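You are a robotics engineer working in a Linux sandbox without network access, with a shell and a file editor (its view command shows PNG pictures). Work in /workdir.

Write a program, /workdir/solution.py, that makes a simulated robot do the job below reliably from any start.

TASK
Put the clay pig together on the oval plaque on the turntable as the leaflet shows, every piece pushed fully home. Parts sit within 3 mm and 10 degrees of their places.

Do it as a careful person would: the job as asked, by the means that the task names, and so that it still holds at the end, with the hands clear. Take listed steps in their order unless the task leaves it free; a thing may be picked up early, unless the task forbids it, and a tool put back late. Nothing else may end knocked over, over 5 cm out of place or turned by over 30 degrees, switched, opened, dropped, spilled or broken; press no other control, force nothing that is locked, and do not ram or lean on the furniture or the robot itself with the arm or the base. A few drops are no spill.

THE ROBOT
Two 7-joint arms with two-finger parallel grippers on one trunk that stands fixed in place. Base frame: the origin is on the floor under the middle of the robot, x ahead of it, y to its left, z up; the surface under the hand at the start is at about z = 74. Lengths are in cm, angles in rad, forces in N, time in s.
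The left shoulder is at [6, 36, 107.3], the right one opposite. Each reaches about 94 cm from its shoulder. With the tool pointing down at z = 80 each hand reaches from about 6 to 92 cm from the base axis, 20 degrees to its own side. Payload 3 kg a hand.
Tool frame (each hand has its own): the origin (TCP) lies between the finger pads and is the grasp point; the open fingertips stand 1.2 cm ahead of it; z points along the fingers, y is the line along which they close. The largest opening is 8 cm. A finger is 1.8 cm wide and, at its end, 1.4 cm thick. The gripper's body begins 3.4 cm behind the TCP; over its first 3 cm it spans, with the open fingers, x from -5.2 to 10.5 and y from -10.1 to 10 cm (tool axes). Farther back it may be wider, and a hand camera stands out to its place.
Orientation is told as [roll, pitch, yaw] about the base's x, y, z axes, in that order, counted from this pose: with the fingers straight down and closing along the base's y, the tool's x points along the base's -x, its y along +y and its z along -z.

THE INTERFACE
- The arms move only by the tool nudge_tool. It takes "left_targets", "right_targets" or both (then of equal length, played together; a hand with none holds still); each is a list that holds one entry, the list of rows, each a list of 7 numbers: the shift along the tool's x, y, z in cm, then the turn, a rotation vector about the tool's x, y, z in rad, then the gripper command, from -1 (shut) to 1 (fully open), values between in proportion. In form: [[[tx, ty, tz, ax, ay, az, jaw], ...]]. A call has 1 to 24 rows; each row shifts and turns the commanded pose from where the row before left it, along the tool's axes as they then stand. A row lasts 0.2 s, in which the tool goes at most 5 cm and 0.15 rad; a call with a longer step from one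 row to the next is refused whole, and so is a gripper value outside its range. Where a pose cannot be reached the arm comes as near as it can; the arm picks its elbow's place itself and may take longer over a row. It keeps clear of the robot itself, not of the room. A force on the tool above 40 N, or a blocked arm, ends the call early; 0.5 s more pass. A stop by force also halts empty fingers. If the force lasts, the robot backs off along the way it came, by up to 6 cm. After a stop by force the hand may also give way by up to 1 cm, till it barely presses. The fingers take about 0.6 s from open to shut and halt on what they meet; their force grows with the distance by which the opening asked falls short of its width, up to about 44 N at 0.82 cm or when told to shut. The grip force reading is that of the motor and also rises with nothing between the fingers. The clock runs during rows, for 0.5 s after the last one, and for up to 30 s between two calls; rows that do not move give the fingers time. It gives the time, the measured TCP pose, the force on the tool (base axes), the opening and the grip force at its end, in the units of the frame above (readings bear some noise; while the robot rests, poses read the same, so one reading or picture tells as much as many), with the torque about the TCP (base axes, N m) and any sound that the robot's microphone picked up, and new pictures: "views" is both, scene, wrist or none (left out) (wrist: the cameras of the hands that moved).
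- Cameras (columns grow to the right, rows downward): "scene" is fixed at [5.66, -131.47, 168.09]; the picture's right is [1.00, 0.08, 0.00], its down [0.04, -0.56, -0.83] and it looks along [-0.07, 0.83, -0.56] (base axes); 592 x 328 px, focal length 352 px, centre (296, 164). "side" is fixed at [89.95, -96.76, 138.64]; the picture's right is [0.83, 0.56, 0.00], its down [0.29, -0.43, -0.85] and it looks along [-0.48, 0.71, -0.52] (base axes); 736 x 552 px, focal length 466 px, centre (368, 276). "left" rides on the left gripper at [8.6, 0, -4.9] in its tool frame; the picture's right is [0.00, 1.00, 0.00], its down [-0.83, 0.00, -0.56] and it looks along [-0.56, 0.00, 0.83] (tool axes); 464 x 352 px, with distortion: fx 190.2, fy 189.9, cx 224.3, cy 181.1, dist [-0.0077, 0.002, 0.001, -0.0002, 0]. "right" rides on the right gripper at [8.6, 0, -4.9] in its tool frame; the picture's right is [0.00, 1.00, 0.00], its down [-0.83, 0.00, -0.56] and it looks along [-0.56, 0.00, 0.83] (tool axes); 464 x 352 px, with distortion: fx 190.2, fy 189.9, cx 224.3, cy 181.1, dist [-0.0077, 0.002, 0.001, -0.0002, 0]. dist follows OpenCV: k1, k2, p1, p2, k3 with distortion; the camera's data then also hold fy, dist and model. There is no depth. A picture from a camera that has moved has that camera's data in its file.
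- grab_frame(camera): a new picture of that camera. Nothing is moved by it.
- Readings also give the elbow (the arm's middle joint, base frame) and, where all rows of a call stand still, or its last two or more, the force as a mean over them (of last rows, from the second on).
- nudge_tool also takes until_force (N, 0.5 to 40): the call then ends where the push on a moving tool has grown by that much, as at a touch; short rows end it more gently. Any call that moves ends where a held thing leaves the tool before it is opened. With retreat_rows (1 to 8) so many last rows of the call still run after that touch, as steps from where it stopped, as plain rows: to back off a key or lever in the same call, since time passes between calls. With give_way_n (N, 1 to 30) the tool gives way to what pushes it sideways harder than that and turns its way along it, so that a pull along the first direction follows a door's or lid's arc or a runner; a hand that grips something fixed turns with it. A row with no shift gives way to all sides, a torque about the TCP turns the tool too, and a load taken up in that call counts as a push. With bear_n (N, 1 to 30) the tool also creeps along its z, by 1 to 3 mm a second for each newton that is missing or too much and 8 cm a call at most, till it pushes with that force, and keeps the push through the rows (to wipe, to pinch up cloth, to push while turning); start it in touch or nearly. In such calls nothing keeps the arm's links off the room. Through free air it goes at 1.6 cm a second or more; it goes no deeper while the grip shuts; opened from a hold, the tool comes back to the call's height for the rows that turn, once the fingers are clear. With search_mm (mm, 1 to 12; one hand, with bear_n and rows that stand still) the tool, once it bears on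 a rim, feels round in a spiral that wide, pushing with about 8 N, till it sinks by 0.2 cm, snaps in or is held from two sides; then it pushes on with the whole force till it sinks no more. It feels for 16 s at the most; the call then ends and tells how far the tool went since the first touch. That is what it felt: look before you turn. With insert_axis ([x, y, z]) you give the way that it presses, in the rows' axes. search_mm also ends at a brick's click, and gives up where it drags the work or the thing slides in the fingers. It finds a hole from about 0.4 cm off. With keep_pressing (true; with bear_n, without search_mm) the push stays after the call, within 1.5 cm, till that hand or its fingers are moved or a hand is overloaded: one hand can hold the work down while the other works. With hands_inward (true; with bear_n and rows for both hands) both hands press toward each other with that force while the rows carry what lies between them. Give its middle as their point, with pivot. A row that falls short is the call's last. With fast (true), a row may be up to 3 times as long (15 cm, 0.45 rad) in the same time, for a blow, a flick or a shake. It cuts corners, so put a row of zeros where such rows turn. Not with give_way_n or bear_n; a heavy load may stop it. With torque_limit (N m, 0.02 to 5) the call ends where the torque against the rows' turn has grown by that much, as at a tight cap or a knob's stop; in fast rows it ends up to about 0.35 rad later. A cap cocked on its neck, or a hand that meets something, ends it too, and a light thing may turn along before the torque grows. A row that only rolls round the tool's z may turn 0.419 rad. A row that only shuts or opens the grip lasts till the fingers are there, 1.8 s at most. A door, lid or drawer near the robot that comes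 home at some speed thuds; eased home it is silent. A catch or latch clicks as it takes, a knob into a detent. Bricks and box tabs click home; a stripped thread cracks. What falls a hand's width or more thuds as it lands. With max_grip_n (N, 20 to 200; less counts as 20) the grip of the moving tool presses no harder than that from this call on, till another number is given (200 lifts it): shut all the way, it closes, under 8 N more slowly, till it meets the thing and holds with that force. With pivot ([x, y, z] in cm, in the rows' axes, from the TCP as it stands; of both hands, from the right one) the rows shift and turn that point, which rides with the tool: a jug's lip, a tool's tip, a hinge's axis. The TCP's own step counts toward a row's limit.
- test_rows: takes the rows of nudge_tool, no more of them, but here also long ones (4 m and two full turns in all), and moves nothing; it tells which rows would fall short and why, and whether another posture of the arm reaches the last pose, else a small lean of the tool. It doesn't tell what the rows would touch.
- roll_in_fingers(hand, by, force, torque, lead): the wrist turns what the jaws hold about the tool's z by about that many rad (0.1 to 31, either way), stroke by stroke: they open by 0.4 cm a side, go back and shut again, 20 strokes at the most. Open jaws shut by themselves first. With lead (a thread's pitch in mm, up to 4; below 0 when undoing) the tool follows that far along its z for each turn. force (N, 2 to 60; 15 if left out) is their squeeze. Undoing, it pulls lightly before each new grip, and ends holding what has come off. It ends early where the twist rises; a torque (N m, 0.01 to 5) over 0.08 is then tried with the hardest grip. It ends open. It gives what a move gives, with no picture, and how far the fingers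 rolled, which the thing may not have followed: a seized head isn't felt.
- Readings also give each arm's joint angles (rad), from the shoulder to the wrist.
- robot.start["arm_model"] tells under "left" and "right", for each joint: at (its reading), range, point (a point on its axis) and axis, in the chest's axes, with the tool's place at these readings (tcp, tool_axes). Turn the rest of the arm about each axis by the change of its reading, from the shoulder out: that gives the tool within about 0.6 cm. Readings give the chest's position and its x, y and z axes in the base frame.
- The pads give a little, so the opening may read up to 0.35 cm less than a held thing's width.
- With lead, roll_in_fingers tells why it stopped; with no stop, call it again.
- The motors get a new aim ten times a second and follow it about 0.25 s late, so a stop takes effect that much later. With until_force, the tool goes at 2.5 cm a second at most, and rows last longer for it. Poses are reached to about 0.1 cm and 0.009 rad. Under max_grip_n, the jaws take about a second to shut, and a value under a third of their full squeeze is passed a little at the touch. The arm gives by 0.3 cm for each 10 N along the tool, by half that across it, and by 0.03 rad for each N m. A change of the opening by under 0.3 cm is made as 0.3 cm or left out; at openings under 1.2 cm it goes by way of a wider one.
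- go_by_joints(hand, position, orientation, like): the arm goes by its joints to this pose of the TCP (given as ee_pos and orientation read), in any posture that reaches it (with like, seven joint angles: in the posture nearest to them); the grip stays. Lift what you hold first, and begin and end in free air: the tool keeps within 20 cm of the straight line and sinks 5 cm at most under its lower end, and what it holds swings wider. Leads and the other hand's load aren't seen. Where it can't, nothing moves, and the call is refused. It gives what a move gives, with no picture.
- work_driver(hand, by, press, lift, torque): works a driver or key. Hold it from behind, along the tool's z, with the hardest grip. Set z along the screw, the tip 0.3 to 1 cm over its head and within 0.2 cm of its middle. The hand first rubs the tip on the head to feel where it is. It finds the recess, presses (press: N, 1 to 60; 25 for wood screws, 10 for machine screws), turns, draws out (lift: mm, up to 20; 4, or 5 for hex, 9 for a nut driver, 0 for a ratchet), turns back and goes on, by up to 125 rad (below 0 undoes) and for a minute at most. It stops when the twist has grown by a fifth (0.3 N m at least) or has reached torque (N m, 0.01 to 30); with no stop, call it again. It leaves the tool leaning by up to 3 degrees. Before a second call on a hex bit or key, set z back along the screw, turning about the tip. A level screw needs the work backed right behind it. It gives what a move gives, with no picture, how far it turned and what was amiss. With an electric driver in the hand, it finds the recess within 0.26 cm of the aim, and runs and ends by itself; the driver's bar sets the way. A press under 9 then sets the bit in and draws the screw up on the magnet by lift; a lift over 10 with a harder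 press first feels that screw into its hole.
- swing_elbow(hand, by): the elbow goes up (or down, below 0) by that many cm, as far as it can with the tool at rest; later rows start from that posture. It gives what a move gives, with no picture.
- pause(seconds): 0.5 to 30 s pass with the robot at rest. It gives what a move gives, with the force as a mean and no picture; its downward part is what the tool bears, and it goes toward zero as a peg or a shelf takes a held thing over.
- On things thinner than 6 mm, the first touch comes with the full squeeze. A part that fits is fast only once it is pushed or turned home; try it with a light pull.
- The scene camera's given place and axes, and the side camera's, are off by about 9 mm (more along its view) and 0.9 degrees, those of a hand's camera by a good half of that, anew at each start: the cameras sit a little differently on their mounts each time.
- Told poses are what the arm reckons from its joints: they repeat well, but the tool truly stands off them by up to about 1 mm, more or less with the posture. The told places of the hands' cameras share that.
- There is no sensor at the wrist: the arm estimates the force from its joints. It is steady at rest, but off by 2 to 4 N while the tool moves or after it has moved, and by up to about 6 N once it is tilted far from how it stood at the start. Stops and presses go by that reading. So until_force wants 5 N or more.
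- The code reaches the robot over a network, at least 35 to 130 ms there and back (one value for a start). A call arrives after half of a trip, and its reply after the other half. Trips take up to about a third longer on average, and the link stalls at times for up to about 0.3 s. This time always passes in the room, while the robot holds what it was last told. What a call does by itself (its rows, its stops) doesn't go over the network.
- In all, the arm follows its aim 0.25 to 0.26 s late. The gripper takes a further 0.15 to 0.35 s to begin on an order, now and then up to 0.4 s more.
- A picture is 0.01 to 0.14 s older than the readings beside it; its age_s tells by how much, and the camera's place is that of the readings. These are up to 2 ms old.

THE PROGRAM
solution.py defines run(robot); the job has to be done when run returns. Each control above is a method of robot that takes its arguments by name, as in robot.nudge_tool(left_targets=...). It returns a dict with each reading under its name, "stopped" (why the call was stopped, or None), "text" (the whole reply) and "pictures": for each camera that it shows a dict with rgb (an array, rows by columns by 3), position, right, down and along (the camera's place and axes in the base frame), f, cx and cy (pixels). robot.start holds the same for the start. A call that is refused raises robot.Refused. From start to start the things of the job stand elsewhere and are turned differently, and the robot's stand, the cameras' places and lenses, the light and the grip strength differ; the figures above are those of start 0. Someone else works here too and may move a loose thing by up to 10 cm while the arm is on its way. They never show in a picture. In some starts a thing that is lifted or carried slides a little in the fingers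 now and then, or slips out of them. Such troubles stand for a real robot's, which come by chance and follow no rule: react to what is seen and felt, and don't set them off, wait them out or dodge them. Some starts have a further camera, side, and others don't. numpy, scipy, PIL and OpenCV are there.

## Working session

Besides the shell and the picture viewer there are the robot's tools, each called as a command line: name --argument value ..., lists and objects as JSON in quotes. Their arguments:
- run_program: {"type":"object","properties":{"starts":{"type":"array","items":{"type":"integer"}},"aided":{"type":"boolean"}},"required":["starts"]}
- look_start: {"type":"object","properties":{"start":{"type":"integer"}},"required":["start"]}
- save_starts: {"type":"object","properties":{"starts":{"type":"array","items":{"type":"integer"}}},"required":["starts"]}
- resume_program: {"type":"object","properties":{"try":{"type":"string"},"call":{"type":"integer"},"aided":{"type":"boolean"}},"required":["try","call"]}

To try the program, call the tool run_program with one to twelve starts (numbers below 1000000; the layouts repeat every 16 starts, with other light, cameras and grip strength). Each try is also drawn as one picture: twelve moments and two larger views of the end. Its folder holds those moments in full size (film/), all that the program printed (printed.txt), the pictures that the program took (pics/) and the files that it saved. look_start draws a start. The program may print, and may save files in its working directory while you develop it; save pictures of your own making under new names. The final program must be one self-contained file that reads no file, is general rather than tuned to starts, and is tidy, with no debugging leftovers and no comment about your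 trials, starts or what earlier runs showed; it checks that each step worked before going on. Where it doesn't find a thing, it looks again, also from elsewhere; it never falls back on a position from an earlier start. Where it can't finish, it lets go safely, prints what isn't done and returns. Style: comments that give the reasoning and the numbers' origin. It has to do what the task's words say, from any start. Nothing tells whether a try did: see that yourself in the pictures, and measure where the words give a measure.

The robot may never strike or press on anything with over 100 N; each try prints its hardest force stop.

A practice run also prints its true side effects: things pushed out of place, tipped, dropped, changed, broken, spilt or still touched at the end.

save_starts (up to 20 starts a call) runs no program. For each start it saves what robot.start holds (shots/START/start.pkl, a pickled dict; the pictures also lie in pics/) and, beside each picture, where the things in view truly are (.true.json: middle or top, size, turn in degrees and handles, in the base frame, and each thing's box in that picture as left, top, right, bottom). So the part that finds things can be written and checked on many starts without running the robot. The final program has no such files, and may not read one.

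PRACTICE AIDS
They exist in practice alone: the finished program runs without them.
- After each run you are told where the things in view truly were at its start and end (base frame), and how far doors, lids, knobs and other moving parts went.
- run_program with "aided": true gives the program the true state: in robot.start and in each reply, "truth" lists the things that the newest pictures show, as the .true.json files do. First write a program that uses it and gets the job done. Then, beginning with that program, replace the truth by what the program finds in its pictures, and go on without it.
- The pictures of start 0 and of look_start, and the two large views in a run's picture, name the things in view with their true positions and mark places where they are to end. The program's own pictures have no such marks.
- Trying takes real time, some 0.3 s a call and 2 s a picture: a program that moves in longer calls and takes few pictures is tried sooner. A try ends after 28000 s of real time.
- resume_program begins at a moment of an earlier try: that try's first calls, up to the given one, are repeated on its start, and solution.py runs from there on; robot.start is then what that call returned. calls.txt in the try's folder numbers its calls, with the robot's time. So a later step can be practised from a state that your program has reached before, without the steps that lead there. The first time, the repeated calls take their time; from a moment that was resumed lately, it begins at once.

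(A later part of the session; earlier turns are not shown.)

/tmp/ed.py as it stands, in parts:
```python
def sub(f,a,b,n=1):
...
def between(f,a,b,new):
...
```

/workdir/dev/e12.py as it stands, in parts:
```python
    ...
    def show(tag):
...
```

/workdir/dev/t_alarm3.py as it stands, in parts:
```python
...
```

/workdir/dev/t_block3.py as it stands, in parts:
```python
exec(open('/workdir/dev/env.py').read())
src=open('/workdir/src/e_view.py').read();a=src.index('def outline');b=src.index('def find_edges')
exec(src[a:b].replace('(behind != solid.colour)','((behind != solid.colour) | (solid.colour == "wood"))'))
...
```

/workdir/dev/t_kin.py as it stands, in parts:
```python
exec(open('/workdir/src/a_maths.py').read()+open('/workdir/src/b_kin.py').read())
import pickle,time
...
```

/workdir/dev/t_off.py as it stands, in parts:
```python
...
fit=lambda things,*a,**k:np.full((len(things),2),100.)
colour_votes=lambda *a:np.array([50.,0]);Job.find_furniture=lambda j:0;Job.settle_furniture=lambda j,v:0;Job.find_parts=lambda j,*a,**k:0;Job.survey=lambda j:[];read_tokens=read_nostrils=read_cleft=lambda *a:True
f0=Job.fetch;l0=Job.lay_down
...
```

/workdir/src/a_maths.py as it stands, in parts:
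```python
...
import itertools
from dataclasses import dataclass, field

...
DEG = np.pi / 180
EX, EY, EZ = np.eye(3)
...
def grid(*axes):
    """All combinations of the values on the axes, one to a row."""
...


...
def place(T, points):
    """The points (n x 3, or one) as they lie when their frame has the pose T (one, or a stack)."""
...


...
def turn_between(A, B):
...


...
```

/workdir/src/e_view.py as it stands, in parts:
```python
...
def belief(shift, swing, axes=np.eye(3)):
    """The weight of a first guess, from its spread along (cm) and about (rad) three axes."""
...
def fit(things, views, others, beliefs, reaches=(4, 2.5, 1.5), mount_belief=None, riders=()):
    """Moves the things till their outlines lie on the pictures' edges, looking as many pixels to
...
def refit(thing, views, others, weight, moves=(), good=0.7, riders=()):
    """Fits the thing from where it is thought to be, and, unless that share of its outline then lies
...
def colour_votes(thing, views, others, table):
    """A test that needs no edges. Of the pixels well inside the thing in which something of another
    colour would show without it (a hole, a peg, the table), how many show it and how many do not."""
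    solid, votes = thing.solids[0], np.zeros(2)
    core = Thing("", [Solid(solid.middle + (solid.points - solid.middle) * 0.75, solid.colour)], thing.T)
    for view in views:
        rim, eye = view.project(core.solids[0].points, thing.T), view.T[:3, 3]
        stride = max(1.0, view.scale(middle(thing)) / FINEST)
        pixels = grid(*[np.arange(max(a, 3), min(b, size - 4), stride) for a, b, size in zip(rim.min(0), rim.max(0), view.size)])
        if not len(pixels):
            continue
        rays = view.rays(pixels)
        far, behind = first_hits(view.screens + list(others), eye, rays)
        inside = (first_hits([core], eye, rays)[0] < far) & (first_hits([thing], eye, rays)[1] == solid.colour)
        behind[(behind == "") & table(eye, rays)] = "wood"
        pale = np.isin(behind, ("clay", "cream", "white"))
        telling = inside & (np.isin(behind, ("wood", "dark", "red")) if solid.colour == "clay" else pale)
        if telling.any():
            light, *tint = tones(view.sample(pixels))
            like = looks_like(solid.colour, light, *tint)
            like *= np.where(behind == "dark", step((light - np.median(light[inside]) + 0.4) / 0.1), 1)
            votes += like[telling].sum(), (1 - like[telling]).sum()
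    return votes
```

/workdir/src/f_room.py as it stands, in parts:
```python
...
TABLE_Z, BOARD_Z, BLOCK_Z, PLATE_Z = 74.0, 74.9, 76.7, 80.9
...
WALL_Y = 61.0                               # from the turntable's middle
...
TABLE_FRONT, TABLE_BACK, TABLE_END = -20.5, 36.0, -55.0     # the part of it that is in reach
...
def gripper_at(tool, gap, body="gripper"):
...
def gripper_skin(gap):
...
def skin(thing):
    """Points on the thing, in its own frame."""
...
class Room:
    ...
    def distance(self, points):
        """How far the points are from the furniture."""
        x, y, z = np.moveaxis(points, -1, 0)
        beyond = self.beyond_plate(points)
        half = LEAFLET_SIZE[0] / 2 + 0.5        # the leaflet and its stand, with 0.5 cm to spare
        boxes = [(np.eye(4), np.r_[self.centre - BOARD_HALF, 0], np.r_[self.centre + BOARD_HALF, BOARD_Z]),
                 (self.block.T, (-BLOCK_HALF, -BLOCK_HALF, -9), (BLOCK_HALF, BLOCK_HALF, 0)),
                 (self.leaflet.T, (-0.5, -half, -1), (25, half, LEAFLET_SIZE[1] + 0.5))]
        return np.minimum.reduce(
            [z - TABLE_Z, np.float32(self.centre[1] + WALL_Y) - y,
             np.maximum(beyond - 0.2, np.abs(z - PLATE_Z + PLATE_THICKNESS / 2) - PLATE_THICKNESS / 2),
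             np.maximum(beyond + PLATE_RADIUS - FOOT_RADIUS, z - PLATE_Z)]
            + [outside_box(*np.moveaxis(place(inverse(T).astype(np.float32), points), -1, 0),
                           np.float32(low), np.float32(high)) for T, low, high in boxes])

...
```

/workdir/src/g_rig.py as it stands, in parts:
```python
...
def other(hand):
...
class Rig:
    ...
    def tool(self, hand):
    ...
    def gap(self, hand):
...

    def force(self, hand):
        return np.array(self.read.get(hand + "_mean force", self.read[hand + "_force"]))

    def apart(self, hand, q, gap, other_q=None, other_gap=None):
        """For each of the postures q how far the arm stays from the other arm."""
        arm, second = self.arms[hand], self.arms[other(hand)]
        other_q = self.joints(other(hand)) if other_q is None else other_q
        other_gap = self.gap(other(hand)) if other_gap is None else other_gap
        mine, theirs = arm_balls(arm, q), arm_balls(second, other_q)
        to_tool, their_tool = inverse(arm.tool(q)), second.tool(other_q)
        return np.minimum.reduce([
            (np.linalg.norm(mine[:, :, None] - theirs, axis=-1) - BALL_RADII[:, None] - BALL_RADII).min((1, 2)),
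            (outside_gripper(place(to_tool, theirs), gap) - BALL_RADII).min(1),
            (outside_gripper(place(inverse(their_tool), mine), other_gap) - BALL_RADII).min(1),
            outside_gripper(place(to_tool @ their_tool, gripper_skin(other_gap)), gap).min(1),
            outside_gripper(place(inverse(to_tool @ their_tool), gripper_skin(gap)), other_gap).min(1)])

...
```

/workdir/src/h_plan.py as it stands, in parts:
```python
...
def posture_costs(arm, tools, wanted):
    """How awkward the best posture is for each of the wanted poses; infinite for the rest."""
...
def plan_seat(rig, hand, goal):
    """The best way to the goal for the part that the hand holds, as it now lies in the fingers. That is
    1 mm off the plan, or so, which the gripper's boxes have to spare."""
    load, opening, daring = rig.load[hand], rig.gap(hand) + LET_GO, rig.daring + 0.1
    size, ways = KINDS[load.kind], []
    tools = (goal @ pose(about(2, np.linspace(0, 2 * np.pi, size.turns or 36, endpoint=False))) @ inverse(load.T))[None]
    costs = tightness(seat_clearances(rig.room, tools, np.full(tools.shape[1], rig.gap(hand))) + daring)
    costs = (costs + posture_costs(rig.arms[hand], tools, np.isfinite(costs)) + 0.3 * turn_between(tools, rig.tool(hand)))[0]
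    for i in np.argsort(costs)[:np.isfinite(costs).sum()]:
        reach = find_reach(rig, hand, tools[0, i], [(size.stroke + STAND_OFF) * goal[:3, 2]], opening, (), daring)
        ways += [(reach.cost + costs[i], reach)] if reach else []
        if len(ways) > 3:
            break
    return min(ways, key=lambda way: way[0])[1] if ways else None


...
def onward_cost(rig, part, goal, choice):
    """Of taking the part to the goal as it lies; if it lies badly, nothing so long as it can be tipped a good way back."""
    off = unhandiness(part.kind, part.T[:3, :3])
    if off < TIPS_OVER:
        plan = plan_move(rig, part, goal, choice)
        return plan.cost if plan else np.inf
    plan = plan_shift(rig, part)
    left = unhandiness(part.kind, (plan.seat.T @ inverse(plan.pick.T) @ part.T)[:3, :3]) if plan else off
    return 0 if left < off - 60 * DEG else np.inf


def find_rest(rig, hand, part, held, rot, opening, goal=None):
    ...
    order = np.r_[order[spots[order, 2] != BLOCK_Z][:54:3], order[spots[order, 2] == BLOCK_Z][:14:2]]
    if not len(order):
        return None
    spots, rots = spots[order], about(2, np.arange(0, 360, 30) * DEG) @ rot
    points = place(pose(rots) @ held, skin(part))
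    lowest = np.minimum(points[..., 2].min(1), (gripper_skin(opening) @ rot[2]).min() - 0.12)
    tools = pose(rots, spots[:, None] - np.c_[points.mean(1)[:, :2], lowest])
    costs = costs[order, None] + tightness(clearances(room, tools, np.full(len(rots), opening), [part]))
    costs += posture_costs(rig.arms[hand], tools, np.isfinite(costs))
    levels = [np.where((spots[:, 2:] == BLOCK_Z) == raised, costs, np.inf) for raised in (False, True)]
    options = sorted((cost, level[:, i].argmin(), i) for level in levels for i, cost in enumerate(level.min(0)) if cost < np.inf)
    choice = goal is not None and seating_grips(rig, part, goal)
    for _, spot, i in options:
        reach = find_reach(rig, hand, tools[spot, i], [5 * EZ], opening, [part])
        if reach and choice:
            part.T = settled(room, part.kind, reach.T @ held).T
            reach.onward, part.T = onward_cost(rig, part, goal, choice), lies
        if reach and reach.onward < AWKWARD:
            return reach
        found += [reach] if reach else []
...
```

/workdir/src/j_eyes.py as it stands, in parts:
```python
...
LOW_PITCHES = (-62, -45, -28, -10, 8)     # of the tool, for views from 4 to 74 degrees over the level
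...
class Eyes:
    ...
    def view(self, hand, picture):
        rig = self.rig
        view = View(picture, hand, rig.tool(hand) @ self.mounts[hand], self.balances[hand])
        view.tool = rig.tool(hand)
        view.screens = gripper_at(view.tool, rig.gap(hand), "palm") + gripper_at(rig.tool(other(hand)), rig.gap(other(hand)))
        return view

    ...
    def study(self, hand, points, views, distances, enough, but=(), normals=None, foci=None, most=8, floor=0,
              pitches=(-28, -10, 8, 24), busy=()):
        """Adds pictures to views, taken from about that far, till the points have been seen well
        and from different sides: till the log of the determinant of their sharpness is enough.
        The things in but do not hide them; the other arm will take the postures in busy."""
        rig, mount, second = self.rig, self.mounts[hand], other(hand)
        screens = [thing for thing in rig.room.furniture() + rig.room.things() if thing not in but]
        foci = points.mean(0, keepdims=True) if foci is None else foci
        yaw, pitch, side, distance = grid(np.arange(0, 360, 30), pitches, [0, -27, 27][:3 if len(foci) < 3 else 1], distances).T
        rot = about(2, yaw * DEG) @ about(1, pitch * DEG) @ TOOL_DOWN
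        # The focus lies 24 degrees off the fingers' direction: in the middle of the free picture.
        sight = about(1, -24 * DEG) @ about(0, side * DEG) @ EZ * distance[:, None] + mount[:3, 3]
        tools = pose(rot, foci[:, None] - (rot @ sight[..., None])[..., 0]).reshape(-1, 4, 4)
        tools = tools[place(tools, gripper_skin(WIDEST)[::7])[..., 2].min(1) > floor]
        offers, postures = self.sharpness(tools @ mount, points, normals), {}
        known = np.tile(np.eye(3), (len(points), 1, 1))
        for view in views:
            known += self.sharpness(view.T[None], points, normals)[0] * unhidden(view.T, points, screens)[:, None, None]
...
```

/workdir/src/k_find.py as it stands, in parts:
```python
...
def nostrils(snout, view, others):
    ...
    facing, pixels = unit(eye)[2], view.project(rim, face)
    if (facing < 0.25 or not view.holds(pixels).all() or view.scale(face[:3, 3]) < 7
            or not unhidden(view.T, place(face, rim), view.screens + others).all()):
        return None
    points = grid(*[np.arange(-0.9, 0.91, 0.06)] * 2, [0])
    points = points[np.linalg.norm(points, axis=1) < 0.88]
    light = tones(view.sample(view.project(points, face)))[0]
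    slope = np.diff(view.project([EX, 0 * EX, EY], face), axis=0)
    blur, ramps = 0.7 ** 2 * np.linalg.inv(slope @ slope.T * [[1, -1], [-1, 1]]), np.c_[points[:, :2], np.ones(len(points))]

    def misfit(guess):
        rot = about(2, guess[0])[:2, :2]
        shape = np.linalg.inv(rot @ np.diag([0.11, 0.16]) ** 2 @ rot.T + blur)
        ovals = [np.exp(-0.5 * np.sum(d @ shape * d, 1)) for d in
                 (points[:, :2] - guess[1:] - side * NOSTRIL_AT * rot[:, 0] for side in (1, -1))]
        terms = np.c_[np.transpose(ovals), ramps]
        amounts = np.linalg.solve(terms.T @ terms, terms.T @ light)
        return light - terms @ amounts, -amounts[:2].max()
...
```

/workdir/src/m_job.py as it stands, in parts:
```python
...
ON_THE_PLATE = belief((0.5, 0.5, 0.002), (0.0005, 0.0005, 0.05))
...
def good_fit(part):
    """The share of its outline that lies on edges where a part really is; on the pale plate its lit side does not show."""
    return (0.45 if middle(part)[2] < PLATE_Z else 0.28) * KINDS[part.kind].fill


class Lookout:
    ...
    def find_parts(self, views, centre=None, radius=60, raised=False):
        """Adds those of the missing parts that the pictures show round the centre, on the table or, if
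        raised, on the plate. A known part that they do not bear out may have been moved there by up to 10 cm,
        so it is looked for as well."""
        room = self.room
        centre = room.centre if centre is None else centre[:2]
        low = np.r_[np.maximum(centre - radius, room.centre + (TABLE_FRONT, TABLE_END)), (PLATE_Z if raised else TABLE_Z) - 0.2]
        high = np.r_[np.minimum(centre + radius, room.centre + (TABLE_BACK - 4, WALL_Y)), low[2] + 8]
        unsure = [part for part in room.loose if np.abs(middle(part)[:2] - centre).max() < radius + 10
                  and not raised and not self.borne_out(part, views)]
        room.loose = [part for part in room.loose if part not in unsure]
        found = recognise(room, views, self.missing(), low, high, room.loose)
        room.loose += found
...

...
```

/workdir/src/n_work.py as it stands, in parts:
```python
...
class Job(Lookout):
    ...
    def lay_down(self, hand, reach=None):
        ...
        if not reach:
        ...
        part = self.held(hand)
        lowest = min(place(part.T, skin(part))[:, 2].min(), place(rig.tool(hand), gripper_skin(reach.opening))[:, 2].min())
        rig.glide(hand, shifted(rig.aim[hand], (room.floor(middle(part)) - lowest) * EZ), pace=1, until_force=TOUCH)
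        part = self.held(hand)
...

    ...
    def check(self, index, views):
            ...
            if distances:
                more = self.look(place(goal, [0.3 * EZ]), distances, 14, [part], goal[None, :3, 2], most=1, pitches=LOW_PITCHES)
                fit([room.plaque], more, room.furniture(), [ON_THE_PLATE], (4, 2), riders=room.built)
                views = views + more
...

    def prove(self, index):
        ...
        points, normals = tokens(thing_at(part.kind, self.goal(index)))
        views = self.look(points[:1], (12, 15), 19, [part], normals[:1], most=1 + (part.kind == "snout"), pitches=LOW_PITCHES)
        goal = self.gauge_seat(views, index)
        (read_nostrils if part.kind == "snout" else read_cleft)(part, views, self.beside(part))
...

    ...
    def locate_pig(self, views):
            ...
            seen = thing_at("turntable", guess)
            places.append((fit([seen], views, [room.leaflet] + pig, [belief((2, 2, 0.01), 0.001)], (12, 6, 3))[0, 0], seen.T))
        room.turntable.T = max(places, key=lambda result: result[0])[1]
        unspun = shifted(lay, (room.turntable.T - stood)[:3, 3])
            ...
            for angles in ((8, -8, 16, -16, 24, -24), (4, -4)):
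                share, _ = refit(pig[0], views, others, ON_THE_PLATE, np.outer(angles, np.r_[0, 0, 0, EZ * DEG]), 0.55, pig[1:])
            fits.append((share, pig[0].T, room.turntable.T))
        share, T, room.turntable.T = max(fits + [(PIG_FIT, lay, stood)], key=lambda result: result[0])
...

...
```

```bash
cd /workdir && export OPENBLAS_NUM_THREADS=1; cat > /tmp/p.py <<'E'
exec(open('/workdir/dev/ed.py').read())
sub('src/a_maths.py',"from dataclasses import dataclass, field","from dataclasses import dataclass")
between('src/g_rig.py','    def force(self, hand):','    def apart(','')
sub('src/f_room.py','''furniture."""
        x, y, z = np.moveaxis(points, -1, 0)''','''furniture."""
        _, y, z = np.moveaxis(points, -1, 0)''')
sub('src/e_view.py',"""        pixels = grid(*[np.arange(max(a, 3), min(b, size - 4), stride) for a, b, size in zip(rim.min(0), rim.max(0), view.size)])
""","""        low, high = np.maximum(rim.min(0), 3), np.minimum(rim.max(0), view.size - 4)
        pixels = grid(*[np.arange(a, b, stride) for a, b in zip(low, high)])
""")
sub('src/h_plan.py',"""    costs = (costs + posture_costs(rig.arms[hand], tools, np.isfinite(costs)) + 0.3 * turn_between(tools, rig.tool(hand)))[0]
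""","""    costs += posture_costs(rig.arms[hand], tools, np.isfinite(costs))
    costs = costs[0] + 0.3 * turn_between(tools[0], rig.tool(hand))
""")
sub('src/h_plan.py','''"""Of taking the part to the goal as it lies; if it lies badly, nothing so long as it can be tipped a good way back."""''','''"""The cost of taking the part to the goal as it lies. If it lies badly, that is nothing so long as it
    can be tipped a good way back."""''')
sub('src/h_plan.py',"""for level in levels for i, cost in enumerate(level.min(0)) if cost < np.inf)""","""for level in levels
                     for i, cost in enumerate(level.min(0)) if cost < np.inf)""")
sub('src/j_eyes.py',"""        view.screens = gripper_at(view.tool, rig.gap(hand), "palm") + gripper_at(rig.tool(other(hand)), rig.gap(other(hand)))
""","""        view.screens = (gripper_at(view.tool, rig.gap(hand), "palm")
                        + gripper_at(rig.tool(other(hand)), rig.gap(other(hand))))
""")
sub('src/j_eyes.py',"""        yaw, pitch, side, distance = grid(np.arange(0, 360, 30), pitches, [0, -27, 27][:3 if len(foci) < 3 else 1], distances).T
""","""        sides = (0, -27, 27) if len(foci) < 3 else (0,)
        yaw, pitch, side, distance = grid(np.arange(0, 360, 30), pitches, sides, distances).T
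""")
sub('src/k_find.py',"""    blur, ramps = 0.7 ** 2 * np.linalg.inv(slope @ slope.T * [[1, -1], [-1, 1]]), np.c_[points[:, :2], np.ones(len(points))]
""","""    blur = 0.7 ** 2 * np.linalg.inv(slope @ slope.T * [[1, -1], [-1, 1]])
    ramps = np.c_[points[:, :2], np.ones(len(points))]
""")
sub('src/m_job.py','''really is; on the pale plate its lit side does not show."""''','''really is. On the pale plate its lit side
    does not show."""''')
sub('src/m_job.py',"""        low = np.r_[np.maximum(centre - radius, room.centre + (TABLE_FRONT, TABLE_END)), (PLATE_Z if raised else TABLE_Z) - 0.2]
        high = np.r_[np.minimum(centre + radius, room.centre + (TABLE_BACK - 4, WALL_Y)), low[2] + 8]
""","""        bottom = (PLATE_Z if raised else TABLE_Z) - 0.2
        low = np.r_[np.maximum(centre - radius, room.centre + (TABLE_FRONT, TABLE_END)), bottom]
        high = np.r_[np.minimum(centre + radius, room.centre + (TABLE_BACK - 4, WALL_Y)), bottom + 8]
""")
f='src/n_work.py'
sub(f,"""        lowest = min(place(part.T, skin(part))[:, 2].min(), place(rig.tool(hand), gripper_skin(reach.opening))[:, 2].min())
""","""        lowest = np.r_[place(part.T, skin(part)), place(rig.tool(hand), gripper_skin(reach.opening))][:, 2].min()
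""")
sub(f,"""goal[None, :3, 2], most=1, pitches=LOW_PITCHES)""","""goal[None, :3, 2], most=1,
                                 pitches=LOW_PITCHES)""")
sub(f,"""most=1 + (part.kind == "snout"), pitches=LOW_PITCHES)""","""most=1 + (part.kind == "snout"),
                          pitches=LOW_PITCHES)""")
sub(f,"""            places.append((fit([seen], views, [room.leaflet] + pig, [belief((2, 2, 0.01), 0.001)], (12, 6, 3))[0, 0], seen.T))
""","""            found, _ = fit([seen], views, [room.leaflet] + pig, [belief((2, 2, 0.01), 0.001)], (12, 6, 3))[0]
            places.append((found, seen.T))
""")
sub(f,"""                share, _ = refit(pig[0], views, others, ON_THE_PLATE, np.outer(angles, np.r_[0, 0, 0, EZ * DEG]), 0.55, pig[1:])
""","""                moves = np.outer(angles, np.r_[0, 0, 0, EZ * DEG])
                share, _ = refit(pig[0], views, others, ON_THE_PLATE, moves, 0.55, pig[1:])
""")
E
python3 /tmp/p.py; python3 dev/t_alarm3.py | cut -c1-60; grep -n "force(" dev/*.py | grep -v "^dev/e[0-9]" | head -3
sed -i 's/Job.survey=lambda j:\[\]/Job.survey=lambda j,**k:[];Job.follow_block=lambda j,v:0;Job.locate_pig=lambda j,v:(carry([j.room.plaque]+j.room.built,pose(j.room.facing,j.room.plaque.T[:3,3])),True)[1]/; s/TRIES=8/TRIES=14/' dev/t_off.py; LIMIT=500 python3 dev/t_off.py 12 & LIMIT=500 python3 dev/t_off.py 10; wait; tail -n1 runs/000_off1[02]_/log.txt; ./build_final; cp -r src bak/src_033; tail -20 solution.py
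```

```text
031_start114 (302, 305, 309) True was [-0.03 -0.07] -89.1 no
031_start127 [319, 321, 325] True was [ 0.44 -0.55] -56.4 no
031_start116 [202, 208, 213] True was [ 0.15 -0.04] -88.6 no
031_start116 [506, 508, 512] True was [ -0.08 -12.75] -89.5 
031_start127 [373, 375, 377] True was [-1.22  0.33] -25.5 no
==> runs/000_off10_/log.txt <==
END 13 849 115

==> runs/000_off12_/log.txt <==
END 13 783 102
        for _ in range(3 if self.room else 0):
            with contextlib.suppress(Setback):
                if self.holder():
                    self.lay_down(self.holder())
                for hand in HANDS:
                    self.rig.park(hand)
                return



def run(robot):
    job = Job(Rig(robot))
    try:
        job.work()
    except Setback as setback:
        print(f"Cannot begin: {setback}.")
    finally:
        job.finish()
        undone = [STEPS[index][0] for index in job.undone()]
        print("Not on the pig: " + ", ".join(undone) + "." if undone else "The pig is together.")
```

```bash
cd /workdir && sed -i '1{/^$/d}' src/x_run.py && ./build_final && python3 - <<'E'
import re
s=open('/workdir/solution.py').read();print(len(re.findall(r'\n\n\n\n',s)));compile(s,'s','exec');exec(s)
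E
cp solution.py bak/final_033.py
```

```text
0
```

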